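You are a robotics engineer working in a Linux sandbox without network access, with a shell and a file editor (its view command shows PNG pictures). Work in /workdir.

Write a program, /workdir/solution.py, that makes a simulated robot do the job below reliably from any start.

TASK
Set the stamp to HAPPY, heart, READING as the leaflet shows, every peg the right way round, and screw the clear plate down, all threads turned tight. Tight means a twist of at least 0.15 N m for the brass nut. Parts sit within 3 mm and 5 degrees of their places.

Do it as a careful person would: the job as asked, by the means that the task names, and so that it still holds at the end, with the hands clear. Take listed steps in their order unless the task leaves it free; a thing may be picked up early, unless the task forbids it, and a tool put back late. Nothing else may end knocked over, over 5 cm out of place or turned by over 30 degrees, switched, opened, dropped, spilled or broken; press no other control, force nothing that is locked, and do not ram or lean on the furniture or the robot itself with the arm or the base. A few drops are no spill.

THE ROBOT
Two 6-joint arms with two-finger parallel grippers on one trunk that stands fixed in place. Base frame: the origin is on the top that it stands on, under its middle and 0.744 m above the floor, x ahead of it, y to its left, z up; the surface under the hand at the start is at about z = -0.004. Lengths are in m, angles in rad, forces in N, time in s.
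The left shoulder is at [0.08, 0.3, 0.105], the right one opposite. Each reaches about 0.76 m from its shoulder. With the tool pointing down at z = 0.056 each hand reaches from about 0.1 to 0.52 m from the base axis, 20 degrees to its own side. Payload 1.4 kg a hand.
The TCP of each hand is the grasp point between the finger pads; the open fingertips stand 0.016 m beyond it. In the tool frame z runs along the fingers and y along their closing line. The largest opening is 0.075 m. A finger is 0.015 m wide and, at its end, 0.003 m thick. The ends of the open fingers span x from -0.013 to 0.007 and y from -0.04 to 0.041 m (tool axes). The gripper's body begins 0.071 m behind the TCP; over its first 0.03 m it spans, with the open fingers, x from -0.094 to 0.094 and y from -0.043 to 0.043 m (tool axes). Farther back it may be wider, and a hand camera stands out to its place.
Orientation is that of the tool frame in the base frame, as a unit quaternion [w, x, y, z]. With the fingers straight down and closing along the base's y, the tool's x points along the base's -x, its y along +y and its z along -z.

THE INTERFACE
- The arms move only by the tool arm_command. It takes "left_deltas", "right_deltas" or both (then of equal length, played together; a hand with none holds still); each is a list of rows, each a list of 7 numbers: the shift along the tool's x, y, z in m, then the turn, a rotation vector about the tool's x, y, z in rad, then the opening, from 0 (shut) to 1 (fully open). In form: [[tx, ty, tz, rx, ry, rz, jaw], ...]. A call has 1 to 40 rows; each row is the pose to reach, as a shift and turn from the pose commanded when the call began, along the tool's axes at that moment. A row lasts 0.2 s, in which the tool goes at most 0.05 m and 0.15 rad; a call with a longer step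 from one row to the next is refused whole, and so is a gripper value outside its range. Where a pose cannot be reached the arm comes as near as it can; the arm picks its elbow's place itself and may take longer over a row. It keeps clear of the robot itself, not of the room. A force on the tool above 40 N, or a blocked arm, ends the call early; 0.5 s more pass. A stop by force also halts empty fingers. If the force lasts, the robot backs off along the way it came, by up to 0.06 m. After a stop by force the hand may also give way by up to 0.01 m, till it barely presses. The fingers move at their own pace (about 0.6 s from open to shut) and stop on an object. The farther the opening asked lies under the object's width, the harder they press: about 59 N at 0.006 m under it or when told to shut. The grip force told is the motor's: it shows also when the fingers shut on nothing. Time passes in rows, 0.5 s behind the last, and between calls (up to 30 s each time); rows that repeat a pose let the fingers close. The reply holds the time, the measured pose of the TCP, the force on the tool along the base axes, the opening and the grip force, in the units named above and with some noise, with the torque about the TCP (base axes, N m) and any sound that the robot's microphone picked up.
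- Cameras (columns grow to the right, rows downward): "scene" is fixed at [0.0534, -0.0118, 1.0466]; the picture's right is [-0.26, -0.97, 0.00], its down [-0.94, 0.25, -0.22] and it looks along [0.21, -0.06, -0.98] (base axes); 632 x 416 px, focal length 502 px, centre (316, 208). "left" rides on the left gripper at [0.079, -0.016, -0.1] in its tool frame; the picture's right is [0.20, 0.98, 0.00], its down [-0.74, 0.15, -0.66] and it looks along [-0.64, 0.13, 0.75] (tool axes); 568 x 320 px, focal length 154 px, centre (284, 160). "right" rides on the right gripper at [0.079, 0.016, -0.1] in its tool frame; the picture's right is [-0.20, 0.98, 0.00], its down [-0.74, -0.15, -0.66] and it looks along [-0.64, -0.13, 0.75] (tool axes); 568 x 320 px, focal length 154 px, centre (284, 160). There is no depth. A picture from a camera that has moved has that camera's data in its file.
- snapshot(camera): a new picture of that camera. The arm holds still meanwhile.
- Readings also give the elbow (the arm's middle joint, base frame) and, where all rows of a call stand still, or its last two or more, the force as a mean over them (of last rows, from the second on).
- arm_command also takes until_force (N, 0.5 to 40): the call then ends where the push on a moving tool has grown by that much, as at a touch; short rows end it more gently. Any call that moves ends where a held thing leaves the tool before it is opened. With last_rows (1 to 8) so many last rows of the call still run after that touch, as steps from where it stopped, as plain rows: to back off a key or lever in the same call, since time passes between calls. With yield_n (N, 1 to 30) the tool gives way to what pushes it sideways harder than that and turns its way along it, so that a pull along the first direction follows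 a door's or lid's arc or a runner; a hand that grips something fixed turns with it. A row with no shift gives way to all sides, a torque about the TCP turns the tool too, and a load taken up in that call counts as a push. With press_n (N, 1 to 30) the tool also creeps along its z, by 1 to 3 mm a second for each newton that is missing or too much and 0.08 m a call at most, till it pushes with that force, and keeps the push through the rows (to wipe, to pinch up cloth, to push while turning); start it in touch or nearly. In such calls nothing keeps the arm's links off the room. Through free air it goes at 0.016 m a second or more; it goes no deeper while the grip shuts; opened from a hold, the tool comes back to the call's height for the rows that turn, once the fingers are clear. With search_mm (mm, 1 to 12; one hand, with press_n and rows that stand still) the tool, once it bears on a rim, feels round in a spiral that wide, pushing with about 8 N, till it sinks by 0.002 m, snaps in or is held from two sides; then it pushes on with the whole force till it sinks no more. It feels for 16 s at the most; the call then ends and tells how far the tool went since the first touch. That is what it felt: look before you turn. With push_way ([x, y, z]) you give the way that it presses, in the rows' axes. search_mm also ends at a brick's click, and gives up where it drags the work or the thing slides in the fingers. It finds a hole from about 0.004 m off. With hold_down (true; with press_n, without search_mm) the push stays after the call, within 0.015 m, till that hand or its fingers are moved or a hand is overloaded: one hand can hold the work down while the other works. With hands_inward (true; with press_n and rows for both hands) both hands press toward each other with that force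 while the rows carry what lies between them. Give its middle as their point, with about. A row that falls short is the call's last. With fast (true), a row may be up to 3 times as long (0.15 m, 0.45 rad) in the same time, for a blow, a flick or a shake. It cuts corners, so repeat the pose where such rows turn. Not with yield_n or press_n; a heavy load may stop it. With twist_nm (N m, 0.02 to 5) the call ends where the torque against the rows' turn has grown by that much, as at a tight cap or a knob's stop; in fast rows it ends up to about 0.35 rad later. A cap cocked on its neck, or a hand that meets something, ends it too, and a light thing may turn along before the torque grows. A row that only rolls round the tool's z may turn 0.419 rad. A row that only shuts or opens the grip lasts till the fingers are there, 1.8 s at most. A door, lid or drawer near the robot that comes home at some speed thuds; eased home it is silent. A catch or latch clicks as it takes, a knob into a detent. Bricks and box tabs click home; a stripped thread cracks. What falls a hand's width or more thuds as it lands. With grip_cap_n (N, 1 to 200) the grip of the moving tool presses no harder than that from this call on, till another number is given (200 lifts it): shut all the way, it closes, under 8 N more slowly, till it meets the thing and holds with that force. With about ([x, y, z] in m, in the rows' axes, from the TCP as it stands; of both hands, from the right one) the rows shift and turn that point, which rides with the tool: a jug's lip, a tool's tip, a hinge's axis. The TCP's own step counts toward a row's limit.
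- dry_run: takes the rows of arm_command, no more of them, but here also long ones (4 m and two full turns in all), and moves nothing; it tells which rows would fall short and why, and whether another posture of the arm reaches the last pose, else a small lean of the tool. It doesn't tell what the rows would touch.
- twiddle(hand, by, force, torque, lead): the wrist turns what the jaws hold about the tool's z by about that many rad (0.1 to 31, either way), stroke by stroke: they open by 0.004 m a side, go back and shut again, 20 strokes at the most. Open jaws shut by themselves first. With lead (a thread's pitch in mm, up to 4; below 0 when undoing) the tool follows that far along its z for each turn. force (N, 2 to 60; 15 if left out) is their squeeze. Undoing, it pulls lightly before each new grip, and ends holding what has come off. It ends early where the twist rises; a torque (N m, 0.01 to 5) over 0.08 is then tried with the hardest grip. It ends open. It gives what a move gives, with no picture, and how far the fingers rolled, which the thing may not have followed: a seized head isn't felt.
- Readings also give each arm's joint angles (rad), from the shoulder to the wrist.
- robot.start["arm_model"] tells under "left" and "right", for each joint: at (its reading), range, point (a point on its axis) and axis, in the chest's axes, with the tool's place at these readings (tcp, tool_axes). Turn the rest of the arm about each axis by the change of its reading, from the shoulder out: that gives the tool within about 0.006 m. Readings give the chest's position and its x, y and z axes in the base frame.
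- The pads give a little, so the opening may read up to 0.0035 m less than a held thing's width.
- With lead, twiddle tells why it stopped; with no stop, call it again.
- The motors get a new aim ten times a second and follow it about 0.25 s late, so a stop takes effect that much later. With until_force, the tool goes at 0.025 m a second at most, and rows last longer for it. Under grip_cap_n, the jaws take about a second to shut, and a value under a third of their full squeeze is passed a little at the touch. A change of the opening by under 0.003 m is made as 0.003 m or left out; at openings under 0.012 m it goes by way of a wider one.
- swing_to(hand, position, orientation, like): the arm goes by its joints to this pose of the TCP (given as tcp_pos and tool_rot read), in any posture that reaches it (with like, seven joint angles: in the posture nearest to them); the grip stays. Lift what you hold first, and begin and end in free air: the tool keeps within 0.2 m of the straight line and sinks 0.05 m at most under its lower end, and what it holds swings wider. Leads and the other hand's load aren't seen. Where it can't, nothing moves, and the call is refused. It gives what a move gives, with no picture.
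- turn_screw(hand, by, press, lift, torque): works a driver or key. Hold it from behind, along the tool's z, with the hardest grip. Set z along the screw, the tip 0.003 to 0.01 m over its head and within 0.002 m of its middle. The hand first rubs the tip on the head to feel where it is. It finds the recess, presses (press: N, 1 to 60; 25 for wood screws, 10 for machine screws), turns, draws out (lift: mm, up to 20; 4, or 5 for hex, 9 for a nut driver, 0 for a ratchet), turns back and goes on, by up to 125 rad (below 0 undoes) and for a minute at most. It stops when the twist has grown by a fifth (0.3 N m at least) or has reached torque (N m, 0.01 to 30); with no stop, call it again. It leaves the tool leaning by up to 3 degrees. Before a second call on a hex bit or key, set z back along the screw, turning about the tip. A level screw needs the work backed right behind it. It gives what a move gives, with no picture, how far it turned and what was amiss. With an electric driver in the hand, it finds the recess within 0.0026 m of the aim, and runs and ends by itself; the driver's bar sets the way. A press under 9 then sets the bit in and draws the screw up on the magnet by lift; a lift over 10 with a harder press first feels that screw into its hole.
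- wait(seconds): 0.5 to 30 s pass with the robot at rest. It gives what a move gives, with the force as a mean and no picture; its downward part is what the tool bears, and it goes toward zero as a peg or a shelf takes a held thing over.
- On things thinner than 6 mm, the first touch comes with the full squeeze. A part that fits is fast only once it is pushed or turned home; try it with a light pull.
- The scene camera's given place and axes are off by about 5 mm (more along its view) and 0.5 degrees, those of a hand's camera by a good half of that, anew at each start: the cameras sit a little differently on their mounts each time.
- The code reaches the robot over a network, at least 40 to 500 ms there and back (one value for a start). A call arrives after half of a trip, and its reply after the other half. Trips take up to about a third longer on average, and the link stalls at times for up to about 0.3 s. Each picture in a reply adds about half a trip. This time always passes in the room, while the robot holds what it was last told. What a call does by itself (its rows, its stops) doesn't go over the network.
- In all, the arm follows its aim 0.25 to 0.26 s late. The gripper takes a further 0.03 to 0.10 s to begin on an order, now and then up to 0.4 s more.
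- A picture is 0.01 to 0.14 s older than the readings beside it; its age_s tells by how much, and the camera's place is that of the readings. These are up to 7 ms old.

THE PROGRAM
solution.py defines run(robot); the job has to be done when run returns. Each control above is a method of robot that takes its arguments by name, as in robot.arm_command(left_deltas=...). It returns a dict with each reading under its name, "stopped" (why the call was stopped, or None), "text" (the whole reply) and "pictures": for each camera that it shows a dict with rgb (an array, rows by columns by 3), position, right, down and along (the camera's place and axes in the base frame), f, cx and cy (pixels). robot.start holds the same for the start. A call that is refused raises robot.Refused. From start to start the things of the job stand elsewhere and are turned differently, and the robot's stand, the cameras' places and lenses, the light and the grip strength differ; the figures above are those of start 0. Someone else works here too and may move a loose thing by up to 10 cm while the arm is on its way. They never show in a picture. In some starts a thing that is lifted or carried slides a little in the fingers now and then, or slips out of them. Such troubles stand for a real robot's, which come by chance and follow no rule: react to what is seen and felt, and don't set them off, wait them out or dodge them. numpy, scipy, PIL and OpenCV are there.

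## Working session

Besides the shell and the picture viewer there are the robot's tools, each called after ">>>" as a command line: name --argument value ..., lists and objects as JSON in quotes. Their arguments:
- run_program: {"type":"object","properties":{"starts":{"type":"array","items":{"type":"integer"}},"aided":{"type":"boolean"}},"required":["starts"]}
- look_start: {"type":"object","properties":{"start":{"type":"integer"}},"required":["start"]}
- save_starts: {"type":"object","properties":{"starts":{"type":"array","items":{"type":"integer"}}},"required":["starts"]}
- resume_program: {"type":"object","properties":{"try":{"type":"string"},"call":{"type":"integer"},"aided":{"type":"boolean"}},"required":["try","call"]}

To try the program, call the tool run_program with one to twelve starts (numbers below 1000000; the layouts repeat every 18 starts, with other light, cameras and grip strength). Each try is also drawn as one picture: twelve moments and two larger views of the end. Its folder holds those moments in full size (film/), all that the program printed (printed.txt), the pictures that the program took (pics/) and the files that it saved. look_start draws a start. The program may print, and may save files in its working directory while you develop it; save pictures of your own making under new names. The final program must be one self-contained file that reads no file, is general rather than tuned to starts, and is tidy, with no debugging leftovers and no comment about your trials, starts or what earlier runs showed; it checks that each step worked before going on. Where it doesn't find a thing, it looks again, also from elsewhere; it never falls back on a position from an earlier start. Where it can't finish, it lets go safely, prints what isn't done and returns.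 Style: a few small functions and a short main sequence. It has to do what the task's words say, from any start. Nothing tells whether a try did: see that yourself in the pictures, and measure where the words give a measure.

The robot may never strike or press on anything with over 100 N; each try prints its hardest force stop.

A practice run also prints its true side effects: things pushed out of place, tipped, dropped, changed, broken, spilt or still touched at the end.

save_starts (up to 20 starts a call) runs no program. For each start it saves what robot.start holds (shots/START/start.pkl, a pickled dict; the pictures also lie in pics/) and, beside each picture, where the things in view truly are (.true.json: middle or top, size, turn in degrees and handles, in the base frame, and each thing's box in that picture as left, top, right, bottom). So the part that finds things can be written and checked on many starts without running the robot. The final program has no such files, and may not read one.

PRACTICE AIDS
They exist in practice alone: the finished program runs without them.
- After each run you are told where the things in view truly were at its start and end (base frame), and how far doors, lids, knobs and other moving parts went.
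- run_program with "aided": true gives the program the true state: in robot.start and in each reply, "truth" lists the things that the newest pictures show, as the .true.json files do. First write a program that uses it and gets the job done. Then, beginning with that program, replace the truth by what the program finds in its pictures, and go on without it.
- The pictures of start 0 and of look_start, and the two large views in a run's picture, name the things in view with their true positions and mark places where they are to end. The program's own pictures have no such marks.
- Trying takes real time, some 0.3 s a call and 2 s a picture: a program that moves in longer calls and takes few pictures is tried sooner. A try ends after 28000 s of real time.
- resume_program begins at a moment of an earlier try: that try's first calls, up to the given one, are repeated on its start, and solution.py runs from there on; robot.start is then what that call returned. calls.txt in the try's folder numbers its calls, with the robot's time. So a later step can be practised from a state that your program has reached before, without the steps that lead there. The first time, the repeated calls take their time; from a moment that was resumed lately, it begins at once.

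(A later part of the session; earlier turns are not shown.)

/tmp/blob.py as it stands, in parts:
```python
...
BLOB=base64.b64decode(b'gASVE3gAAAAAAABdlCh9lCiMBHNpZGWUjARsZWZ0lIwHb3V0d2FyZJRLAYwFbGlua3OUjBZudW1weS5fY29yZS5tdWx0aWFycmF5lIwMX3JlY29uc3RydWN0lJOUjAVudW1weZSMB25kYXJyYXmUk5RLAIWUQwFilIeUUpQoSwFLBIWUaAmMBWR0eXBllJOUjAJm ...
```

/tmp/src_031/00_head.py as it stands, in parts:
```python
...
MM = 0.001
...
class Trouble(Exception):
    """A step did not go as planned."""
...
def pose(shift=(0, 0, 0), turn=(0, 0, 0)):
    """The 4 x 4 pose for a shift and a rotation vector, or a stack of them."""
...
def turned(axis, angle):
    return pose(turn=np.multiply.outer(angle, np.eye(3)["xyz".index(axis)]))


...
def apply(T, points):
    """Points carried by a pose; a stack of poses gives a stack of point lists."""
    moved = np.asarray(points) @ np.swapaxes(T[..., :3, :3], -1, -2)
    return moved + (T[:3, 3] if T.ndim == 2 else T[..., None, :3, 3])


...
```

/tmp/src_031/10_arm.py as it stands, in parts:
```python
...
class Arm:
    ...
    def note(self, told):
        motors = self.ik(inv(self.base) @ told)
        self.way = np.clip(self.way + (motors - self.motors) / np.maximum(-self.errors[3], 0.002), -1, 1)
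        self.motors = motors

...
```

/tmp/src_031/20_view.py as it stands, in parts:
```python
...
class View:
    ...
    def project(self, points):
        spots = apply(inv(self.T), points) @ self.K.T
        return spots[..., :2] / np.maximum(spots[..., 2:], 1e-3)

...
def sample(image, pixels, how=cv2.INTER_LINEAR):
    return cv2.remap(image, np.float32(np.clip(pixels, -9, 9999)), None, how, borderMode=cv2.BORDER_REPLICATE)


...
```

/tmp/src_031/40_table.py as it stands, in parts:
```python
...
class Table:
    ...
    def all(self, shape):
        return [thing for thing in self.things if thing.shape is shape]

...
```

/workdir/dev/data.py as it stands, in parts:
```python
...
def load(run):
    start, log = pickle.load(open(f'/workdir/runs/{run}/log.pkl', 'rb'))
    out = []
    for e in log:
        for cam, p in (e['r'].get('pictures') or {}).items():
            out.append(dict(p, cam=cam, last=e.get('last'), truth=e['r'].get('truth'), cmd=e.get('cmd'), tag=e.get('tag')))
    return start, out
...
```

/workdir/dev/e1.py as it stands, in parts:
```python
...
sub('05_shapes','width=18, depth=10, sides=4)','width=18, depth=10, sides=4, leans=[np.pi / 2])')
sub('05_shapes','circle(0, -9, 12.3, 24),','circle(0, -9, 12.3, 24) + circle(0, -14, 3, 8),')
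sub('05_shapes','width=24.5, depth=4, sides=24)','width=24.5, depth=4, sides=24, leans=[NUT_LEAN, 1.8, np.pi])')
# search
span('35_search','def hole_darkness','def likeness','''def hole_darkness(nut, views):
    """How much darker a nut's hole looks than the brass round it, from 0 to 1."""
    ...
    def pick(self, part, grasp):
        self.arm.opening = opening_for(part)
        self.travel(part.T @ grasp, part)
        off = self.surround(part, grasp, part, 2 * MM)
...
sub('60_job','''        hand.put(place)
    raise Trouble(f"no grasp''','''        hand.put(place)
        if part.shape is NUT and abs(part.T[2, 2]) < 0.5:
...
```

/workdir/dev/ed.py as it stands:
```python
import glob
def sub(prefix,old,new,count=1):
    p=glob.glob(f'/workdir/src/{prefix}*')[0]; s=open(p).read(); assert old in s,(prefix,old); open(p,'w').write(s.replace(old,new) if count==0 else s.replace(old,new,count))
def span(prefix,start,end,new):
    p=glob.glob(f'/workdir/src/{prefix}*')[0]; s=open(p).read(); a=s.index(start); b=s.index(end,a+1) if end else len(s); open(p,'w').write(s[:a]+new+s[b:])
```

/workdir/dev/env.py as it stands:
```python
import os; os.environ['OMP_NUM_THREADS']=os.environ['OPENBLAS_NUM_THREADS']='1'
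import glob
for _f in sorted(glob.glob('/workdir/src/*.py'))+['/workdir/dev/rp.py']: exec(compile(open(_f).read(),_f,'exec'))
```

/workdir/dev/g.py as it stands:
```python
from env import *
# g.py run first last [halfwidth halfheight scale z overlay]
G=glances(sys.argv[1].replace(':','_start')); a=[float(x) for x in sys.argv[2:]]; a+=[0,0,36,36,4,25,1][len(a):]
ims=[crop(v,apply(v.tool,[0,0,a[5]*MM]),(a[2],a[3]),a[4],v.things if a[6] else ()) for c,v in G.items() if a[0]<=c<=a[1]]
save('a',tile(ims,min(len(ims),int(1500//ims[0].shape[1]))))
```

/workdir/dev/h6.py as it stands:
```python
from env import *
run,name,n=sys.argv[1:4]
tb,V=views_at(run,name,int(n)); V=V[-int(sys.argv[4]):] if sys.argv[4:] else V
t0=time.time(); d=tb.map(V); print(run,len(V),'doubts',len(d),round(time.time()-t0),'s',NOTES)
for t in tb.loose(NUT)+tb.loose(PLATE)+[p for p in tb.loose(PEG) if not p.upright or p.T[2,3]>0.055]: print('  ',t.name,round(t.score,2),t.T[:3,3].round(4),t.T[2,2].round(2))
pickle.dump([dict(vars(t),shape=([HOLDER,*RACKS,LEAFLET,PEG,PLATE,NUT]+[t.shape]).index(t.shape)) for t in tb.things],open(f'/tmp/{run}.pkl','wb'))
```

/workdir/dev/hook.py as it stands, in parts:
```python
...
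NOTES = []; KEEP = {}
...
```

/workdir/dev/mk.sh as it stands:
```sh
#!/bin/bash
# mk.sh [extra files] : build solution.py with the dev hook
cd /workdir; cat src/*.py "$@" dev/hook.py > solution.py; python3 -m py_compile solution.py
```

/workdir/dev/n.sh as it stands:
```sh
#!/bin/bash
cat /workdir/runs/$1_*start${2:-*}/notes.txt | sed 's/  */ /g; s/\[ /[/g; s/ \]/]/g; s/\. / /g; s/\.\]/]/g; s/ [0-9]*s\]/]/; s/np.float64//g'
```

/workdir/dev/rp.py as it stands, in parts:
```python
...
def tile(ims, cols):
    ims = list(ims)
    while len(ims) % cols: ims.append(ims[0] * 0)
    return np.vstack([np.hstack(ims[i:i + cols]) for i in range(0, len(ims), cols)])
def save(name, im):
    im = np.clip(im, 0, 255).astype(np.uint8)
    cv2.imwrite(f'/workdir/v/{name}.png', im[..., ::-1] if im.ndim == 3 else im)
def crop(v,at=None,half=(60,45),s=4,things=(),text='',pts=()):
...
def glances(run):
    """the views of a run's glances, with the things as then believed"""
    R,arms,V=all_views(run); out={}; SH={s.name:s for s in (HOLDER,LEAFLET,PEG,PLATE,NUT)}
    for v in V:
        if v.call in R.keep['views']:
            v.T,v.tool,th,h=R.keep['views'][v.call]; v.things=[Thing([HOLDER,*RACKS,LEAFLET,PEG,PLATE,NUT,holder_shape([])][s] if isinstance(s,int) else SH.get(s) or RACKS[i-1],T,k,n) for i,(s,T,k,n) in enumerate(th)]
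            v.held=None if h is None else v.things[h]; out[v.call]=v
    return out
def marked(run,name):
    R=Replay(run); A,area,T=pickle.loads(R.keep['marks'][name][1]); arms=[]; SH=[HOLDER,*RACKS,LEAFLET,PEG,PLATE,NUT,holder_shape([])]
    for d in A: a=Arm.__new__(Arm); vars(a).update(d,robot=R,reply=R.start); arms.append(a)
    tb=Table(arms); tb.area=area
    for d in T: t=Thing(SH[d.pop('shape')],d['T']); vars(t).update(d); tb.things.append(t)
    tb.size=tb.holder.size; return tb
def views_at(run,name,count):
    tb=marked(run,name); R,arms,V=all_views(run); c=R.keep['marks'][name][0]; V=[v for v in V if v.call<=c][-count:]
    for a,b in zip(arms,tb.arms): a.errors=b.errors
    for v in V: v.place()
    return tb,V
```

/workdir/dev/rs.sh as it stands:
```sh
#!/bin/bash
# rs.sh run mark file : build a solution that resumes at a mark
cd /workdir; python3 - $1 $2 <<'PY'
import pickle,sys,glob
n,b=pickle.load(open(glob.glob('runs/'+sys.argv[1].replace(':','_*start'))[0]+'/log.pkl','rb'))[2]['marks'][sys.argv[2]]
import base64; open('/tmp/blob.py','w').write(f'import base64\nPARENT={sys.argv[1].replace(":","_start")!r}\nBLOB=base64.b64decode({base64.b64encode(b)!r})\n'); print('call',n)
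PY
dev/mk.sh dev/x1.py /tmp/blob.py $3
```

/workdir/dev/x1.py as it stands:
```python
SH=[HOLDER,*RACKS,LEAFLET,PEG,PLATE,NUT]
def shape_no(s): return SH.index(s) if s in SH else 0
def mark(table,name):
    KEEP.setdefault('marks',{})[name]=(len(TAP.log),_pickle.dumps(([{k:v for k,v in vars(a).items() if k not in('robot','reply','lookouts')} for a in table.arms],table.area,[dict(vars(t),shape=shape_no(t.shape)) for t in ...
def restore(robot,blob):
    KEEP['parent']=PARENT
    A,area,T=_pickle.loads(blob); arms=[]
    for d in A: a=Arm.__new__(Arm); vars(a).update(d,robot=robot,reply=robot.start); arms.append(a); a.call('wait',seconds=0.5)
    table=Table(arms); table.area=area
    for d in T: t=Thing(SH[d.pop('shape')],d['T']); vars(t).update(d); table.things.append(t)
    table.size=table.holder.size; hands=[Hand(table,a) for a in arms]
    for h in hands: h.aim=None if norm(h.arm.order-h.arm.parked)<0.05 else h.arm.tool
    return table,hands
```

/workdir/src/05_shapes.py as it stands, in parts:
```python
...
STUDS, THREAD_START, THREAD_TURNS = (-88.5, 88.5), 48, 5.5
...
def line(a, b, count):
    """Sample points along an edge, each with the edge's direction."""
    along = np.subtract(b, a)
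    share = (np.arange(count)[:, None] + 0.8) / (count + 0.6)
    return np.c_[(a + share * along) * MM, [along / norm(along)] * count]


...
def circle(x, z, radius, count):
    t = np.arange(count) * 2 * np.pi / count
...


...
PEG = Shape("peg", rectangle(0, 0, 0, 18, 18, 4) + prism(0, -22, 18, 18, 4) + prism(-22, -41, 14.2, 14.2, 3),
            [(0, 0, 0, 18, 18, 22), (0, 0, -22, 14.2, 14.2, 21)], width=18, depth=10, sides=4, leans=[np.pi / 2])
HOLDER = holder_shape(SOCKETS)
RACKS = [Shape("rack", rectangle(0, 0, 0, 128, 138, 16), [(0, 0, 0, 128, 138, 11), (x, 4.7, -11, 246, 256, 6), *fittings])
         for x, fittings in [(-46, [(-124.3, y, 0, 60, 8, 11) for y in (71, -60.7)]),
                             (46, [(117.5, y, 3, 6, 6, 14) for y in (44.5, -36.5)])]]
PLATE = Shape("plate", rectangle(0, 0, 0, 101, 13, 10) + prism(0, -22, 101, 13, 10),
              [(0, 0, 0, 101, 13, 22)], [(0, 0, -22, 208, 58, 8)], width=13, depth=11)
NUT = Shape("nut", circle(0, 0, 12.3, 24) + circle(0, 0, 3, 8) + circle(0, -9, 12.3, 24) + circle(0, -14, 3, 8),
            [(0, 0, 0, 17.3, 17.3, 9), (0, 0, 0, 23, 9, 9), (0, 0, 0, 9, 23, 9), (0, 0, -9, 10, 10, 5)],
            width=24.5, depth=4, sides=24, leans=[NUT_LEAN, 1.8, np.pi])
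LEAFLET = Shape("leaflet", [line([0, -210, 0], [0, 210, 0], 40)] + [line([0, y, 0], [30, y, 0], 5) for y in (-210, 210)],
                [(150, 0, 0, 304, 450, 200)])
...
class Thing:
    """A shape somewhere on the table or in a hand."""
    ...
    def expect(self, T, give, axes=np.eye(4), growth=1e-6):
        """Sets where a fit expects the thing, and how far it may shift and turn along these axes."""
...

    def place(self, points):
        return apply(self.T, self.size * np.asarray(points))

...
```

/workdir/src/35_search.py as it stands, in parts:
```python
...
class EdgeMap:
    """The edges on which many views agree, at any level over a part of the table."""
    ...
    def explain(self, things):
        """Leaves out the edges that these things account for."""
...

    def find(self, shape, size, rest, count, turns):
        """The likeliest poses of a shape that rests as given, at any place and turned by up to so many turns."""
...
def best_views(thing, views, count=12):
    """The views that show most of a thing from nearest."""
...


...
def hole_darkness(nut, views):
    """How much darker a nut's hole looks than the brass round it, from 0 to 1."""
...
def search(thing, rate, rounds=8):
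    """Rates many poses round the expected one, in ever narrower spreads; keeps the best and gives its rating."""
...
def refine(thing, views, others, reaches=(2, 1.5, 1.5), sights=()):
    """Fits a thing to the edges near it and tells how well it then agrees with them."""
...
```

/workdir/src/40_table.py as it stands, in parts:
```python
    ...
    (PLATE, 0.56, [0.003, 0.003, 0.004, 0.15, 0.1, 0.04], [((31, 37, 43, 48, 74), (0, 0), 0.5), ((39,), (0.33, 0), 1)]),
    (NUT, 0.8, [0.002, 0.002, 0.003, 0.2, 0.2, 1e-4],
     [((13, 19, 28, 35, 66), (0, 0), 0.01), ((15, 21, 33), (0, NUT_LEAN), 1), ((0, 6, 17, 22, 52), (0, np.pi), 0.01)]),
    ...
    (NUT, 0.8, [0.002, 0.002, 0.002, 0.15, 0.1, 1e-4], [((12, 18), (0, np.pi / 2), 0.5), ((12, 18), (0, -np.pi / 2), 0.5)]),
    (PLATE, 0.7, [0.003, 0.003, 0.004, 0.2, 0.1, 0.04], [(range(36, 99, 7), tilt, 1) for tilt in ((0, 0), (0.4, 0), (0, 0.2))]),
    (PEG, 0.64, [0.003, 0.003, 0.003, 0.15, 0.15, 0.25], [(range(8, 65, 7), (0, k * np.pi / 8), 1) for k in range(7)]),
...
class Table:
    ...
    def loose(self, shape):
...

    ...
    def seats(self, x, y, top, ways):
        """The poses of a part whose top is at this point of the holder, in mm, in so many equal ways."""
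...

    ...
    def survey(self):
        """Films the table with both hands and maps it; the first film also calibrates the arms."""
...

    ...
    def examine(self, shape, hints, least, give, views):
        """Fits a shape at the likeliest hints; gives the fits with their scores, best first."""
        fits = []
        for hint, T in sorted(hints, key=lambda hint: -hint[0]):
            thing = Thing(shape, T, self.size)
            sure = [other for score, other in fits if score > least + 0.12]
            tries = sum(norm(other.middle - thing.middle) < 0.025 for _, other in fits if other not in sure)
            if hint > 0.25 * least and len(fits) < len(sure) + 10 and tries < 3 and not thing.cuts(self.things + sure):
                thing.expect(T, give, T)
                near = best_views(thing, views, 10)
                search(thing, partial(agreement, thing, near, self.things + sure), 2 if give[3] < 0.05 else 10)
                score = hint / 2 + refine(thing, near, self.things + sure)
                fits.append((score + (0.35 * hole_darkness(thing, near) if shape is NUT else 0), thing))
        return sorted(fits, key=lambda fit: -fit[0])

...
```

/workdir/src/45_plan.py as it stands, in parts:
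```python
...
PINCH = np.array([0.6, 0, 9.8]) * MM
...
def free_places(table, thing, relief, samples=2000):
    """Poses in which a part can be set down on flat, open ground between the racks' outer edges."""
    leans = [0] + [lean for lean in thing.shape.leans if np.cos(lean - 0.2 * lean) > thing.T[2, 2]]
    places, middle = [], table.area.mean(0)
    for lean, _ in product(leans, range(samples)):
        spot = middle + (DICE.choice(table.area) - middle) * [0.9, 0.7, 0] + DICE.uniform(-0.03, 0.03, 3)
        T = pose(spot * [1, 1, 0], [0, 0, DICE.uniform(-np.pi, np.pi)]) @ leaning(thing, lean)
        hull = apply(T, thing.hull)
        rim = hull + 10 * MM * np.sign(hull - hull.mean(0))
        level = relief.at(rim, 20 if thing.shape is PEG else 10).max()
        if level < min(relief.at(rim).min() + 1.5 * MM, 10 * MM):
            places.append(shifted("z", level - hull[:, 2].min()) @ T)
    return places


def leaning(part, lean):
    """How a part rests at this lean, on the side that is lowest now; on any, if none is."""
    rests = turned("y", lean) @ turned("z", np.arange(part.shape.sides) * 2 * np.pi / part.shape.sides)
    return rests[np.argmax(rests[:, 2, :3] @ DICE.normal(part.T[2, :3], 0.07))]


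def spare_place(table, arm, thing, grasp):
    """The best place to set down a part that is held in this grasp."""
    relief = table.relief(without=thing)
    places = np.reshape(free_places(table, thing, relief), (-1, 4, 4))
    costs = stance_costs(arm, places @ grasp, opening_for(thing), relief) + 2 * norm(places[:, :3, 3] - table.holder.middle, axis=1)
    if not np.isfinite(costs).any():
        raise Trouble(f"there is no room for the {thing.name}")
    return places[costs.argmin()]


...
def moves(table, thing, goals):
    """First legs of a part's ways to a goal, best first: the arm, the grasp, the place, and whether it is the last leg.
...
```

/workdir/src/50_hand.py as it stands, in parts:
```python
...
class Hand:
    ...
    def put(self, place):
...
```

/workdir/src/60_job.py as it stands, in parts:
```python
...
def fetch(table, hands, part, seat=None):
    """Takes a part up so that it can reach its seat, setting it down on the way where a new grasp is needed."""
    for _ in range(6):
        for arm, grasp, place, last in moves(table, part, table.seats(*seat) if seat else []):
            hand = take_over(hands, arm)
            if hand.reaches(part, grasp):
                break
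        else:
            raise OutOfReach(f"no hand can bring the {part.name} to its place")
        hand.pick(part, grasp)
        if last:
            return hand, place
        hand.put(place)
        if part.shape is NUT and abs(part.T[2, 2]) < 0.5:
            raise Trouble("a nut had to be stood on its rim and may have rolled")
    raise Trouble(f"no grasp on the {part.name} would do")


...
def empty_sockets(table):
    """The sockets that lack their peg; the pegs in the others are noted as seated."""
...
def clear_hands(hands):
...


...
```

```bash
cd /workdir/dev && python3 - <<'E'
from ed import *
sub('05','circle(0, 0, 12.3, 24)','circle(0, 0, 12, 24)'); sub('05','circle(0, -9, 12.3, 24)','circle(0, -9, 12, 24)')
span('35','def hole_darkness','def likeness','''def brassiness(nut, views):
    """How much a nut's face looks like yellow metal round a dark hole, from 0 to 1."""
    looks = []
    for (z, ring, facing), view in product([(0, 7.5, 1), (-14, 5.5, -1)], views):
        points = nut.place(np.vstack([[0, 0, (z - facing / 2) * MM], circle(0, z, ring, 8)[0][:, :3]]))
        ray = view.T[:3, 3] - points[0]
        if facing * ray @ nut.T[:3, 2] > 0.45 * norm(ray):
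            hole, *metal = sample(view.rgb, view.project(points)[None])[0] + 1.0
            _, green, blue = np.median(metal, 0)
            looks.append([1 - hole.sum() / np.sum(metal, 1).min(), 0.8 - blue / green])
    return np.clip(np.median(looks or [0], 0) / 0.3, 0, 1).prod()


''')
sub('40','score + (0.35 * hole_darkness(thing, near) if shape is NUT else 0)','score * (brassiness(thing, near) if shape is NUT else 1)')
sub('40','(NUT, 0.8,','(NUT, 0.37,',0)
sub('40','if score > least + 0.12]','if score > 0.7]')
E
(python3 h6.py 031_start77 survey1 40 & python3 h6.py 031_start89 survey1 58 & python3 h6.py 030_start54 survey0 62; wait) 2>&1 | cut -c1-400
cat > h10.py <<'E'
from env import *
import resource
run='031_start77'; tb=marked(run,'survey1'); SH=[HOLDER,*RACKS,LEAFLET,PEG,PLATE,NUT,HOLDER]; tb.things=[]
for d in pickle.load(open(f'/tmp/{run}.pkl','rb')): t=Thing(SH[d.pop('shape')],d['T']); vars(t).update(d); tb.things.append(t)
t=tb.loose(NUT)[0]; free=[x for x in STUDS if not any(norm(n.T[:3,3]-tb.seats(x,0,48,1)[0][:3,3])<0.01 for n in tb.all(NUT))][0]
for start in t.T,pose([0.33,-0.12,0],[0.02,np.pi,0]),pose([0.3,-0.42,0.0055],[0,np.pi+0.03,0]):
  t.T=start
  for i in range(6):
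    t0=time.time()
    try: arm,g,T,last=next(moves(tb,t,tb.seats(free,0,48,24)))
    except StopIteration: print('XXX'); break
    print(NOTES[-1],round(time.time()-t0),'s',(t.T@g)[:3,2].round(2),(T@g)[:3,2].round(2),T[:3,3].round(3),T[2,2].round(2),(apply(g,PINCH)*1000).round(1)); t.T=T
    if last: break
print(resource.getrusage(0).ru_maxrss//1024)
E
python3 h10.py
```

```text
031_start77 40 doubts 0 27 s ['rejected peg 0.27 [ 0.3055 -0.2293  0.0412] least taken 0.74', 'rejected nut 0.0 [0.3845 0.3461 0.028 ] least taken 0.54']
   nut 0.54 [ 0.3986 -0.2403  0.0166] -1.0
030_start54 62 doubts 0 53 s ['rejected peg 0.3 [ 0.3103 -0.2674  0.0486] least taken 0.9', 'rejected plate 0.39 [0.1562 0.4922 0.0368] least taken 0.98', 'rejected nut 0.12 [0.2481 0.0519 0.0173] least taken 0.55', 'rejected peg 0.49 [0.2083 0.4582 0.03  ] least taken 0.9']
   nut 0.83 [ 0.4713 -0.1948  0.0193] 1.0
   nut 0.55 [ 0.3001 -0.4299  0.0153] 0.79
   plate 0.98 [0.267  0.3347 0.0478] 1.0
   E 0.95 [0.2963 0.0688 0.0086] -0.0
   A 0.94 [0.2392 0.0575 0.0076] -0.04
031_start89 58 doubts 0 103 s ['rejected peg 0.33 [ 0.3958 -0.1671  0.0434] least taken 0.83', 'rejected plate 0.51 [0.0348 0.2374 0.0689] least taken 0.95', 'rejected nut 0.0 [ 0.3029 -0.3172  0.0565] least taken 0.49', 'rejected peg 0.41 [0.0273 0.2957 0.0273] least taken 0.83', 'rejected peg 0.42 [0.0799 0.5548 0.0082] least taken 0.83']
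   nut 0.91 [ 0.2978 -0.3116  0.0176] 1.0
   nut 0.49 [ 0.5037 -0.1684  0.0135] 0.78
   plate 0.95 [0.3247 0.4369 0.0411] 0.98
   G 0.89 [ 0.3258 -0.0189  0.0569] 0.96
plan nut right cost 0.4 6.76 tilt 20.0 False 19 s [ 0.22  0.2  -0.96] [ 0.34  0.   -0.94] [0.294 0.053 0.   ] -1.0 [  0.   0. -11.]
plan nut right cost 0.39 6.86 tilt -0.0 False 21 s [ 0. -0. -1.] [-0. -0. -1.] [0.258 0.077 0.   ] -1.0 [  0.   0. -11.]
plan nut right cost 1.46 5.56 tilt 44.0 False 19 s [ 0.62 -0.31 -0.72] [ 0.16 -0.52 -0.84] [ 0.19  -0.228  0.011] -0.23 [  0.   0. -11.]
plan nut right cost 0.29 2.08 tilt -70.0 False 15 s [-0.17  0.52 -0.84] [ 0.49 -0.15 -0.86] [ 0.263 -0.126  0.014] 0.78 [ 0.  0. -4.]
plan nut right cost 0.17 0.3 tilt -12.0 True 1 s [-0.43  0.13 -0.89] [-0.08  0.19 -0.98] [ 0.221 -0.033  0.064] 1.0 [ 0.  0. -4.]
plan nut right cost 0.59 5.1 tilt 44.0 False 20 s [ 0.61  0.34 -0.72] [ 0.04 -0.54 -0.84] [ 0.185 -0.267  0.011] -0.23 [  0.   0. -11.]
plan nut right cost 0.29 2.03 tilt -70.0 False 14 s [-0.04  0.55 -0.84] [ 0.16  0.49 -0.86] [ 0.392 -0.083  0.014] 0.78 [ 0.  0. -4.]
plan nut left cost 0.14 0.27 tilt 12.0 True 1 s [-0.14 -0.43 -0.89] [ 0.19  0.08 -0.98] [ 0.221 -0.033  0.064] 1.0 [ 0.  0. -4.]
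plan nut right cost 0.74 5.19 tilt 44.0 False 20 s [ 0.47 -0.49 -0.73] [-0.06  0.57 -0.82] [ 0.192 -0.187  0.011] -0.23 [  2.    2.  -13.9]
plan nut right cost 0.29 2.01 tilt -70.0 False 14 s [ 0.23 -0.5  -0.84] [ 0.44 -0.26 -0.86] [ 0.267 -0.114  0.014] 0.78 [ 0.  0. -4.]
plan nut right cost 0.13 0.26 tilt -12.0 True 1 s [-0.39  0.23 -0.89] [-0.08  0.19 -0.98] [ 0.221 -0.033  0.064] 1.0 [ 0.  0. -4.]
318
```

```bash
cd /workdir/dev && cat > x7.py <<'E'
_job=run; _Table=Table
def run(robot):
    global Table, Arm
    table,hands=restore(robot,BLOB); table.setbacks=0; empty_sockets(table)
    steps = {"setting the pegs": set_pegs, "putting the plate on": set_plate, "screwing the nuts down": set_nuts}
    for _ in range(8):
        try:
            clear_hands(hands); table.survey(); mark(table, f'survey{_}')
            for name, step in list(steps.items()):
                step(table, hands); mark(table, step.__name__[4:]); del steps[name]
        except Trouble as trouble:
            print(f"Setback: {trouble}."); note('SETBACK', trouble); table.setbacks += 1
        if not steps or table.setbacks > 4: break
    clear_hands(hands); print('left:',list(steps))
E
./rs.sh 031:77 survey1 dev/x7.py
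```

```text
call 579
```

>>> resume_program --try "031_start77" --call 579

```text
start 77: the program ran to its end; ended at 2614 s after 675 calls; force stops 0; side effects: none; picture: runs/032_start77/film.png
truly, at the start (base frame, m): stamp holder middle [0.291, -0.028, 0.022], turned -172.0 degrees; letter a peg middle [0.323, 0.229, 0.017], turned -83.0 degrees; letter a peg middle [0.328, 0.192, 0.017], turned -83.0 degrees; letter d peg middle [0.282, 0.224, 0.017], turned -83.0 degrees; letter e peg middle [0.291, 0.089, 0.011], turned -123.0 degrees; letter g peg middle [0.291, 0.149, 0.017], turned -83.0 degrees; letter h peg middle [0.142, 0.197, 0.011], turned -93.0 degrees; letter i peg middle [0.251, 0.093, 0.011], turned -80.0 degrees; letter n peg middle [0.402, -0.206, 0.017], turned 16.0 degrees; letter p peg middle [0.386, -0.312, 0.017], turned -82.0 degrees; letter p peg middle [0.334, -0.244, 0.017], turned -82.0 degrees; letter r peg middle [0.339, -0.281, 0.017], turned -82.0 degrees; letter y peg middle [0.22, -0.178, 0.011], turned 115.0 degrees; heart peg middle [0.236, -0.282, 0.017], turned 56.0 degrees; press plate middle [0.277, 0.3, 0.023], turned 7.0 degrees; brass nut middle [0.266, -0.378, 0.004], turned -136.0 degrees
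truly, at the end (base frame, m): stamp holder middle [0.291, -0.025, 0.022], turned -172.0 degrees; letter a peg middle [0.307, -0.005, 0.013], turned -172.0 degrees; letter a peg middle [0.322, -0.038, 0.013], turned -172.0 degrees; letter d peg middle [0.289, -0.008, 0.013], turned -171.0 degrees; letter e peg middle [0.327, -0.003, 0.013], turned -172.0 degrees; letter g peg middle [0.233, -0.017, 0.013], turned -171.0 degrees; letter h peg middle [0.34, -0.035, 0.013], turned -172.0 degrees; letter i peg middle [0.27, -0.011, 0.013], turned 9.0 degrees; letter n peg middle [0.252, -0.014, 0.013], turned 9.0 degrees; letter p peg middle [0.303, -0.04, 0.013], turned -171.0 degrees; letter p peg middle [0.285, -0.043, 0.013], turned -171.0 degrees; letter r peg middle [0.345, 0.0, 0.013], turned -171.0 degrees; letter y peg middle [0.266, -0.046, 0.013], turned -171.0 degrees; heart peg middle [0.247, -0.049, 0.013], turned -172.0 degrees; press plate middle [0.291, -0.025, 0.047], turned -172.0 degrees; brass nut middle [0.372, -0.013, 0.052], turned 38.0 degrees
Setback: a nut had to be stood on its rim and may have rolled.
Setback: a nut was not found.
Setback: a nut was not found.
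Setback: a nut was not found.
Setback: a nut was not found.
left: ['screwing the nuts down']
```

```bash
cd /workdir/dev && ./n.sh 032 77 | grep -v 'rejected p' | head -64 | cut -c1-120 | sed 's/ slop.*//'
```

```text
[87] rejected nut 0.0 [0.3851 0.3476 0.0256] least taken 0.6
[87] MARK survey0
[87] MARK pegs
[87] MARK plate
[87] plan nut right cost 0.39 6.88 tilt -0.0 False
[91] see nut [0.53, 0.49] [0.1 -0.3] 0.0
[91] miss [-0.8 0.7 -0.9 -6.8 3 0.5]
[93] see nut [0.42, 0.39] [-0 -0.1] 0.0
[93] miss [-0.8 -0.5 1.3 2.6 -3.3 2]
[94] grip 0.0223 0.022491753660125045 59.1
[99] miss [-1.9 -0.9 -3.2 -3.5 9.5 1.5]
[99] held 0.57 [-0.3 -0.3 0] [0 -1 0] 0.0223
[101] miss [0.3 -0 2.2 1.2 -7.6 -3.7]
[101] held 0.44 [-0.3 -0.3 -0] [-0 -1 1] 0.0223
[103] miss [1 1 1.5 -0.8 -6.1 3.2]
[103] held 0.49 [0.3 -0.1 0] [0 -1 1] 0.0223
[106] see nut [0.66, 0.62] [0.2 0.2] 0.0
[106] miss [0.4 -0.4 0.3 -4.5 -3.8 -0.1]
[106] plan nut right cost 0.39 6.86 tilt -0.0 False
[110] see nut [0.61, 0.57] [0.3 0.1] 0.0
[110] miss [-0.4 -0.1 -3.4 -8.7 9.2 -0.8]
[112] see nut [0.51, 0.47] [-0.2 -0.1] 0.0
[112] miss [0.4 -1 3.7 7.9 -10.2 2.8]
[114] see nut [0.48, 0.43] [-0.1 -0.1] 0.0
[114] miss [-1.7 -0.6 0.9 2 -4 -0.1]
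[115] grip 0.0223 0.022491753660125045 59.1
[120] miss [-1.2 1.1 -1 -10 11.4 -1.8]
[120] held 0.5 [-1.1 -0 0.1] [-0 4 1] 0.0223
[122] miss [-1.2 -0.5 -0.4 1.2 0.5 7.1]
[122] held 0.44 [-0.5 0.1 -0] [1 2 1] 0.0223
[124] miss [-0.3 -1.3 1.5 -1.5 -0 -3.6]
[124] held 0.53 [-0.5 0 -0] [-0 0 0] 0.0223
[127] see nut [0.66, 0.62] [0.6 -0.1] 0.0
[127] miss [0 -1.8 0.8 0.5 0.6 -2]
[127] plan nut right cost 0.38 6.6 tilt -0.0 False
[131] see nut [0.63, 0.59] [-0 -0.1] 0.0
[131] miss [-1.5 0.3 -1 -5.4 7.3 2.3]
[133] see nut [0.64, 0.6] [-0 0.1] 0.0
[133] miss [-0.4 -1.5 1.2 2.5 3.2 -2.6]
[134] grip 0.0223 0.022491753660125045 58.7
[139] miss [-0.9 -0.5 -1.5 -1.8 2.5 2.5]
[139] held 0.61 [-0.4 -0.4 -0] [0 -1 0] 0.0223
[141] miss [-1.5 -0.4 -0.4 -3.7 -1.1 -5.8]
[141] held 0.47 [-0.4 -0.1 -0.1] [-1 0 -0] 0.0223
[143] miss [0 -0.3 0.6 0.7 -5 -0.7]
[143] held 0.51 [-0.3 -0.3 -0] [-0 0 1] 0.0223
[146] see nut [0.66, 0.62] [-0.2 0.5] 0.0
[146] miss [0.1 -0.5 1.1 1.2 4.6 -2]
[146] plan nut left cost 0.58 5.28 tilt -32.0 False
[153] see nut [0.63, 0.59] [-0.1 0.2] 0.0
[153] miss [0.2 2.2 -0.9 -1.4 7.6 6.3]
[155] see nut [0.61, 0.57] [0.1 -0.2] 0.0
[155] miss [-1.1 -1.3 -1.5 5.7 -4.1 -4]
[157] see nut [0.55, 0.51] [-0.1 -0.1] 0.0
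[157] miss [0 -1.3 1.1 4.3 -5.6 -7.8]
[158] grip 0.0223 0.022491753660125045 59.1
[164] miss [-0.8 -0.8 -0.4 -5.1 11 6.7]
[164] held 0.75 [0.4 0 -0] [-0 -0 -1] 0.0223
[166] miss [-0.2 0.8 0.9 -3.6 -8.5 -4.8]
[166] held 0.76 [0.3 -0 0] [-1 0 -0] 0.0223
[168] miss [1.6 1.1 1.3 10.9 -13 -3.4]
[168] held 0.7 [0.3 -0 -0] [-0 0 -0] 0.0223
[171] see nut [0.66, 0.63] [-0.6 -0.5] 0.1
[171] miss [4.2 1.8 -0.3 6.6 -1.1 -7.4]
```

```bash
cd /workdir/dev && ./n.sh 032 77 | grep 'rejected nut' | head -6 | cut -c1-120; python3 g.py '032*77' 153 171 40 40 3.1 15 1
```

```text
[87] rejected nut 0.0 [0.3851 0.3476 0.0256] least taken 0.6
[259] rejected nut 0.0 [0.268 0.2801 0.0204] least taken 9
[259] rejected nut 0.0 [0.268 0.2801 0.0204] least taken 9
[298] rejected nut 0.01 [0.1162 0.481 0.0196] least taken 9
[298] rejected nut 0.01 [0.1162 0.481 0.0196] least taken 9
[383] rejected nut 0.0 [0.2684 0.2803 0.0203] least taken 9
```

View /workdir/v/a.png

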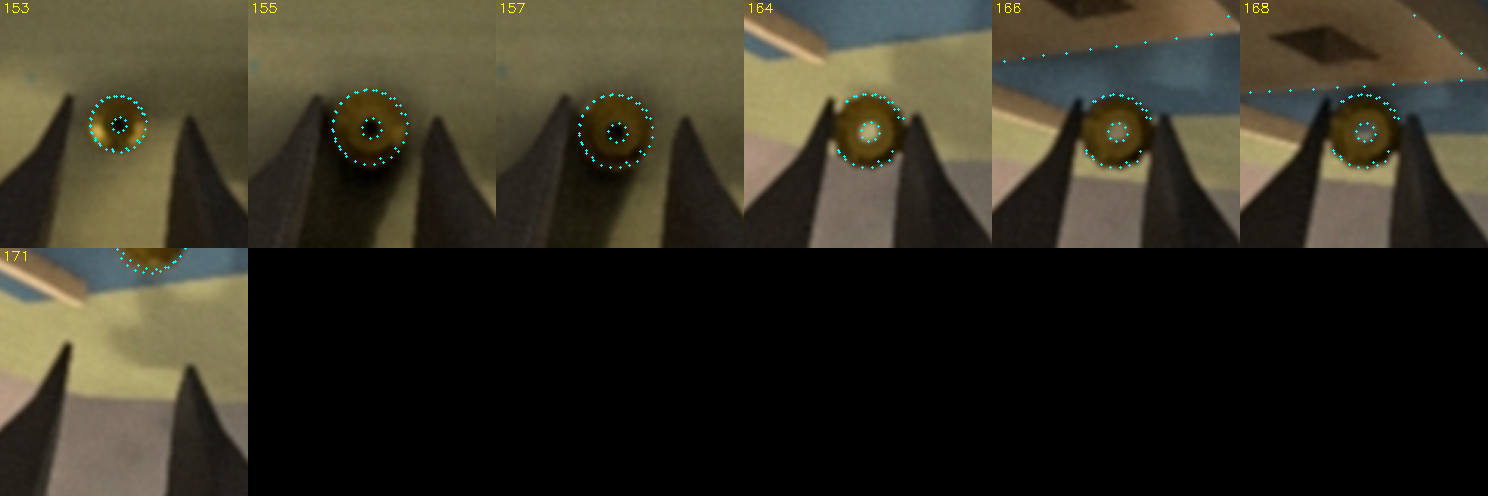

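```bash
cd /workdir/dev && cat > h11.py <<'E'
from env import *
G=glances('032*77'); t=[x for x in G[171].things if x.shape is NUT and x.T[2,3]<0.03][0]; del G
tb,V=views_at('032_start77','survey1',58); print(t.T[:3,3],t.T[:3,2])
E=EdgeMap(V, tb.area.min(0) - 0.08, tb.area.max(0) + [0.2, 0.08, 0]); E.explain(tb.things)
H=[h for lv in (12,18) for s in (1,-1) for h in E.find(NUT,tb.size,pose([0,0,lv*MM*tb.size],(0,s*np.pi/2,0)),25,0.5)]; H.sort(key=lambda h:-h[0])
for i,(s,T) in enumerate(H):
    n=Thing(NUT,T,tb.size); b=brassiness(n,best_views(n,V,10)); d=norm(T[:3,3]-t.T[:3,3])
    if i<3 or d<0.02 or b>0.05: print(i,round(float(s),2),T[:3,3].round(3),T[:3,2].round(2),round(d*1000),round(b,2))
t.expect(t.T,[.002,.002,.002,.15,.15,1e-4],t.T); B=best_views(t,V,10); search(t,partial(agreement,t,B,tb.things),10); print(refine(t,B,tb.things),brassiness(t,B),t.T[:3,3],t.T[:3,2])
save('a',tile([crop(v,t.T[:3,3],(20,20),3.7,[t]) for v in B],10))
E
python3 h11.py
```

```text
[0.2753 0.2861 0.0162] [ 0.5783  0.7836 -0.2273]
0 0.73 [0.219 0.292 0.017] [-0.99 -0.14  0.  ] 56 0.0
1 0.73 [0.218 0.299 0.017] [-0.99 -0.14  0.  ] 59 0.0
2 0.72 [0.343 0.304 0.017] [0.99 0.14 0.  ] 70 0.0
0.41870924347659455 0.0 [0.2734 0.2856 0.0152] [ 0.5951  0.5526 -0.5836]
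```

View /workdir/v/a.png

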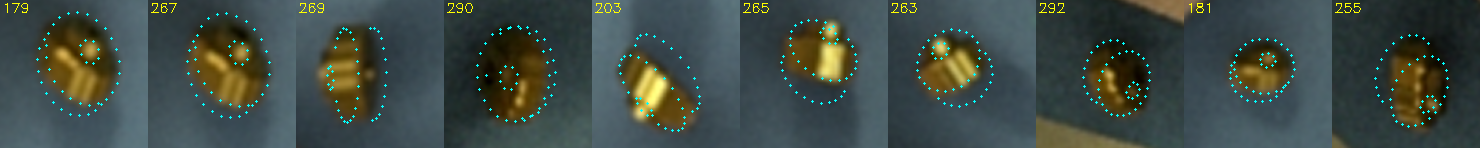

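```bash
cd /workdir/dev && cat > h11.py <<'E'
from env import *
tb,V=views_at('032_start77','survey1',58); X=np.array([0.2753,0.2861,0.0162])
E=EdgeMap(V, tb.area.min(0) - 0.08, tb.area.max(0) + [0.2, 0.08, 0]); E.explain(tb.things)
base=NUT.edges
ribs=lambda n,c:np.vstack([line([*p[:2]/MM,0],[*p[:2]/MM,-9],c) for p in circle(0,0,12,n)[0]])
for n,c in (12,1),(12,2),(24,2):
    NUT.edges=np.vstack([base,ribs(n,c),circle(0,-14,7,12)[0]])
    H=[h for lv in (12,18) for h in E.find(NUT,tb.size,pose([0,0,lv*MM*tb.size],(0,np.pi/2,0)),100,1)]; H.sort(key=lambda h:-h[0]); print(n,c,H[0][0])
    for i,(s,T) in enumerate(H):
        if norm(T[:3,3]-X)<0.02:
            t=Thing(NUT,T,tb.size); t.expect(t.T,[.002,.002,.002,.15,.02,1e-4],t.T); B=best_views(t,V,10); search(t,partial(agreement,t,B,tb.things),10)
            print('  ',i,round(float(s),2),T[:3,3].round(3),T[:3,2].round(2),refine(t,B,tb.things).round(2),brassiness(t,B).round(2),t.T[:3,3],t.T[:3,2])
E
python3 h11.py
```

```text
12 1 0.515318
   98 0.34 [0.269 0.279 0.017] [-0.53 -0.85  0.  ] 0.36 0.0 [0.2678 0.279  0.017 ] [-0.6102 -0.7922 -0.0014]
12 2 0.38110954
   22 0.31 [0.269 0.279 0.017] [-0.53 -0.85  0.  ] 0.36 0.0 [0.2679 0.279  0.017 ] [-0.6103 -0.7922 -0.0012]
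24 2 0.30705288
   0 0.31 [0.268 0.279 0.017] [-0.53 -0.85  0.  ] 0.36 0.0 [0.2679 0.279  0.0172] [-0.6094 -0.7928 -0.0006]
   15 0.2 [0.273 0.284 0.011] [ 0.97 -0.26  0.  ] 0.18 0.0 [0.2727 0.2842 0.0145] [ 0.9827 -0.1831  0.0278]
```

```bash
cd /workdir/dev && python3 - <<'E'
from ed import *
span('40','    (NUT, 0.37, [0.002, 0.002, 0.002, 0.15','    (PLATE, 0.7','')
span('60','        hand.pick(part, grasp)\n','    raise Trouble(f"no grasp','''        on_rim = part.shape is NUT and abs(part.T[2, 2]) < 0.5
        hand.pick(part, grasp)
        if last:
            return hand, place
        hand.put(place)
        if on_rim and place[2, 2] > 0.5:
            raise Trouble("a nut had to be turned over and needs a new look")
''')
span('45','    places, middle = [], table.area.mean(0)','        hull = apply','''    places, middle, dice = [], table.area.mean(0), np.random.default_rng(table.setbacks)
    for _, lean in product(range(samples), leans):
        spot = middle + (dice.choice(table.area) - middle) * [0.9, 0.7, 0] + dice.uniform(-0.03, 0.03, 3)
        rests = turned("y", lean) @ sides
        T = pose(spot * [1, 1, 0], [0, 0, dice.uniform(-np.pi, np.pi)]) @ rests[np.argmax(rests[:, 2, :3] @ dice.normal(thing.T[2, :3], 0.07))]
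''')
span('45','def leaning','def spare_place','')
E
sed -n '/^def free_places/,/^def spare/p' ../src/45_plan.py
```

```text
def free_places(table, thing, relief, samples=2000):
    """Poses in which a part can be set down on flat, open ground between the racks' outer edges."""
    leans = [0] + [lean for lean in thing.shape.leans if np.cos(lean - 0.2 * lean) > thing.T[2, 2]]
    places, middle, dice = [], table.area.mean(0), np.random.default_rng(table.setbacks)
    for _, lean in product(range(samples), leans):
        spot = middle + (dice.choice(table.area) - middle) * [0.9, 0.7, 0] + dice.uniform(-0.03, 0.03, 3)
        rests = turned("y", lean) @ sides
        T = pose(spot * [1, 1, 0], [0, 0, dice.uniform(-np.pi, np.pi)]) @ rests[np.argmax(rests[:, 2, :3] @ dice.normal(thing.T[2, :3], 0.07))]
        hull = apply(T, thing.hull)
        rim = hull + 10 * MM * np.sign(hull - hull.mean(0))
        level = relief.at(rim, 20 if thing.shape is PEG else 10).max()
        if level < min(relief.at(rim).min() + 1.5 * MM, 10 * MM):
            places.append(shifted("z", level - hull[:, 2].min()) @ T)
    return places


def spare_place(table, arm, thing, grasp):
```

```bash
cd /workdir/dev && python3 - <<'E'
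from ed import *
span('45','        rests = turned("y", lean) @ sides','        hull = apply','''        T = pose(spot * [1, 1, 0], [0, 0, dice.uniform(-np.pi, np.pi)]) @ leaning(thing, lean, dice)
''')
sub('45','np.cos(lean - 0.2 * lean)','np.cos(0.8 * lean)')
sub('45','def spare_place','''def leaning(part, lean, dice):
    """How a part rests at this lean: on the side that is lowest now, or on any if none is."""
    rests = turned("y", lean) @ turned("z", np.arange(part.shape.sides) * 2 * np.pi / part.shape.sides)
    return rests[np.argmax(rests[:, 2, :3] @ dice.normal(part.T[2, :3], 0.07))]


def spare_place''')
E
sed -i 's/table.setbacks > 4/table.setbacks > 2/' x7.py; python3 h10.py | cut -c1-150 | head -8; ./rs.sh 031:77 survey1 dev/x7.py
```

```text
plan nut right cost 0.39 6.82 tilt -0.0 False 18 s [-0.03 -0.05 -1.  ] [-0. -0. -1.] [ 0.38  -0.091  0.   ] -1.0 [  0.   0. -11.]
plan nut right cost 0.39 6.58 tilt -0.0 False 18 s [-0. -0. -1.] [-0.  0. -1.] [ 0.3   -0.151  0.   ] -1.0 [  0.   0. -11.]
plan nut left cost 0.48 4.55 tilt -32.0 False 18 s [ 0.53  0.01 -0.85] [ 0.07 -0.7  -0.71] [ 0.451 -0.105  0.011] -0.23 [  0.   0. -11.]
plan nut right cost 0.29 2.05 tilt -70.0 False 14 s [-0.05  0.54 -0.84] [ 0.09  0.51 -0.86] [ 0.403 -0.078  0.014] 0.78 [ 0.  0. -4.]
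plan nut left cost 0.13 0.26 tilt 12.0 True 1 s [-0.08 -0.45 -0.89] [ 0.19  0.08 -0.98] [ 0.221 -0.033  0.064] 1.0 [ 0.  0. -4.]
plan nut right cost 0.38 6.58 tilt -0.0 False 18 s [-0.  0. -1.] [-0.  0. -1.] [ 0.3   -0.151  0.   ] -1.0 [  0.   0. -11.]
plan nut left cost 0.49 4.56 tilt -32.0 False 18 s [ 0.53  0.01 -0.85] [ 0.07 -0.7  -0.71] [ 0.451 -0.105  0.011] -0.23 [  0.   0. -11.]
plan nut right cost 0.29 2.05 tilt -70.0 False 14 s [-0.05  0.54 -0.84] [ 0.09  0.51 -0.86] [ 0.403 -0.078  0.014] 0.78 [ 0.  0. -4.]
call 579
```

>>> resume_program --try "031_start77" --call 579

```text
start 77: the program ran to its end; ended at 1959 s after 349 calls; force stops 0; side effects: none; picture: runs/033_start77/film.png
truly, at the start (base frame, m): stamp holder middle [0.291, -0.028, 0.022], turned -172.0 degrees; letter a peg middle [0.323, 0.229, 0.017], turned -83.0 degrees; letter a peg middle [0.328, 0.192, 0.017], turned -83.0 degrees; letter d peg middle [0.282, 0.224, 0.017], turned -83.0 degrees; letter e peg middle [0.291, 0.089, 0.011], turned -123.0 degrees; letter g peg middle [0.291, 0.149, 0.017], turned -83.0 degrees; letter h peg middle [0.142, 0.197, 0.011], turned -93.0 degrees; letter i peg middle [0.251, 0.093, 0.011], turned -80.0 degrees; letter n peg middle [0.402, -0.206, 0.017], turned 16.0 degrees; letter p peg middle [0.386, -0.312, 0.017], turned -82.0 degrees; letter p peg middle [0.334, -0.244, 0.017], turned -82.0 degrees; letter r peg middle [0.339, -0.281, 0.017], turned -82.0 degrees; letter y peg middle [0.22, -0.178, 0.011], turned 115.0 degrees; heart peg middle [0.236, -0.282, 0.017], turned 56.0 degrees; press plate middle [0.277, 0.3, 0.023], turned 7.0 degrees; brass nut middle [0.266, -0.378, 0.004], turned -136.0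 degrees
truly, at the end (base frame, m): stamp holder middle [0.291, -0.025, 0.022], turned -172.0 degrees; letter a peg middle [0.307, -0.005, 0.013], turned -172.0 degrees; letter a peg middle [0.322, -0.038, 0.013], turned -172.0 degrees; letter d peg middle [0.289, -0.008, 0.013], turned -171.0 degrees; letter e peg middle [0.327, -0.003, 0.013], turned -172.0 degrees; letter g peg middle [0.233, -0.017, 0.013], turned -171.0 degrees; letter h peg middle [0.34, -0.035, 0.013], turned -172.0 degrees; letter i peg middle [0.27, -0.011, 0.013], turned 9.0 degrees; letter n peg middle [0.252, -0.014, 0.013], turned 9.0 degrees; letter p peg middle [0.303, -0.04, 0.013], turned -171.0 degrees; letter p peg middle [0.285, -0.043, 0.013], turned -171.0 degrees; letter r peg middle [0.345, 0.0, 0.013], turned -171.0 degrees; letter y peg middle [0.266, -0.046, 0.013], turned -171.0 degrees; heart peg middle [0.247, -0.049, 0.013], turned -172.0 degrees; press plate middle [0.291, -0.025, 0.047], turned -172.0 degrees; brass nut middle [0.372, -0.013, 0.052], turned 38.0 degrees
Setback: the fingers did not close on the nut.
Setback: the nut is no longer where it was.
Setback: a nut was not found.
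left: ['screwing the nuts down']
```

```bash
cd /workdir/dev && ./n.sh 033 77 | grep -v 'rejected p' | grep -E -B14 'SETBACK the' | cut -c1-120 | sed 's/ slop.*//'; ./n.sh 033 77 | grep plan
```

```text
[87] rejected nut 0.0 [0.3847 0.3476 0.0258] least taken 0.6
[87] MARK survey0
[87] MARK pegs
[87] MARK plate
[87] plan nut right cost 1.07 5.85 tilt 44.0 False
[91] see nut [0.46, 0.42] [-0.1 0.3] 0.0
[91] miss [-1.2 -1.6 -0.9 -1.9 9.7 -10.3]
[93] see nut [0.41, 0.36] [0.2 0.2] 0.0
[93] miss [-1.1 1.4 0 3.6 -0.6 1.3]
[94] grip 0.0 0.02249175365771482 45.4
[94] SETBACK the fingers did not close on the nut
--
[204] see nut [0.63, 0.61] [-0.6 -0.3] 0.0
[204] miss [0.6 0.1 0.1 0.2 4.8 -6.6]
[206] see nut [0.44, 0.4] [-0.1 0.1] 0.0
[206] miss [-2 -0.3 -0.3 0.1 -3.8 1.4]
[208] see nut [0.44, 0.41] [-0.1 0] 0.0
[208] miss [-1.2 -0.2 -0.5 -2.6 3.4 1.4]
[209] grip 0.0221 0.02249175365787398 59.1
[214] miss [0.1 -0 -1.6 -9.1 -3.9 7.1]
[214] held 0.4 [0.3 -0.5 -0.1] [1 -0 0] 0.0218
[216] miss [-0.6 -0.8 1.6 -4.5 7.1 -2.7]
[216] held 0.36 [0.6 -0.4 0] [0 1 -0] 0.0218
[218] miss [-0.6 1.3 1.4 13.6 1.3 -3.1]
[218] held 0.41 [0.6 -0.4 -0] [0 3 -0] 0.0218
[221] see nut [0.04, 0.26] [6.1 -5] 3.5
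[221] SETBACK the nut is no longer where it was
[87] plan nut right cost 1.07 5.85 tilt 44.0 False
[181] plan nut right cost 0.43 6.72 tilt -0.0 False
[200] plan nut right cost 0.71 4.86 tilt 44.0 False
```

```bash
cd /workdir/dev && cat > h12.py <<'E'
from env import *
G=glances('033*77'); ims=[]
for c in 91,93,204,208,214,218,221:
    v=G[c]; t=[x for x in v.things if x.shape is NUT][-1]; ims.append(crop(v,t.T[:3,3],(30,30),6,[t])); print(c,apply(inv(v.tool),t.place([[0,0,0],[0,0,-0.009]])).round(4).tolist(),t.T[:3,3])
save('a',tile(ims,4))
E
python3 h12.py
```

```text
91 [[0.0411, 0.0028, 0.0541], [0.0354, 0.0027, 0.0481]] [ 0.399  -0.2398  0.0167]
93 [[0.007, -0.0003, 0.023], [0.0013, -0.0003, 0.017]] [ 0.399  -0.2398  0.0167]
204 [[0.0415, 0.0006, 0.051], [0.0358, 0.0006, 0.045]] [ 0.2695 -0.1421 -0.    ]
208 [[0.0072, -0.0009, 0.018], [0.0015, -0.0009, 0.012]] [ 0.2695 -0.1421 -0.    ]
214 [[0.0075, -0.0005, 0.0179], [0.0018, -0.0005, 0.012]] [ 0.1858 -0.2788  0.0565]
218 [[0.0078, -0.0004, 0.018], [0.002, -0.0004, 0.012]] [ 0.1857 -0.2775  0.0117]Traceback (most recent call last):
  File "/workdir/dev/h12.py", line 4, in <module>
    v=G[c]; t=[x for x in v.things if x.shape is NUT][-1]; ims.append(crop(v,t.T[:3,3],(30,30),6,[t])); print(c,apply(inv(v.tool),t.place([[0,0,0],[0,0,-0.009]])).round(4).tolist(),t.T[:3,3])
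      ~^^^
KeyError: 221
```

View /workdir/v/a.png

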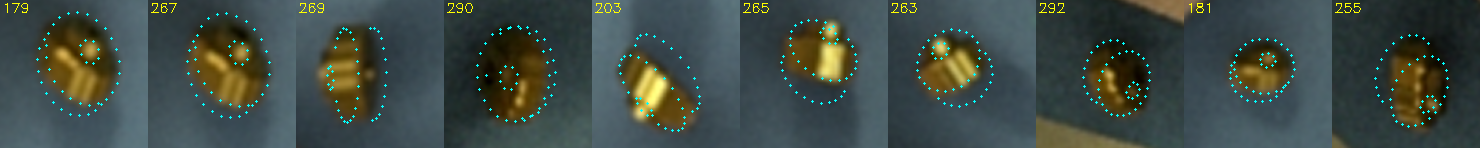

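```bash
cd /workdir/dev && cat > h12.py <<'E'
from env import *
G=glances('033*77'); ims=[]
for c in 93,208,214,218:
    v=G[c]; t=[x for x in v.things if x.shape is NUT][-1]; ims.append(crop(v,t.T[:3,3],(30,30),6,[t]))
tb,V=views_at('033_start77','survey2',59); print(V[0].call)
ims.append(crop(V[0],t.T[:3,3],(30,30),6,[t]))
for v in best_views(t,V[1:],3): ims.append(crop(v,t.T[:3,3],(30,30),6,[t]))
save('a',tile(ims,4))
E
python3 h12.py
```

```text
221
```

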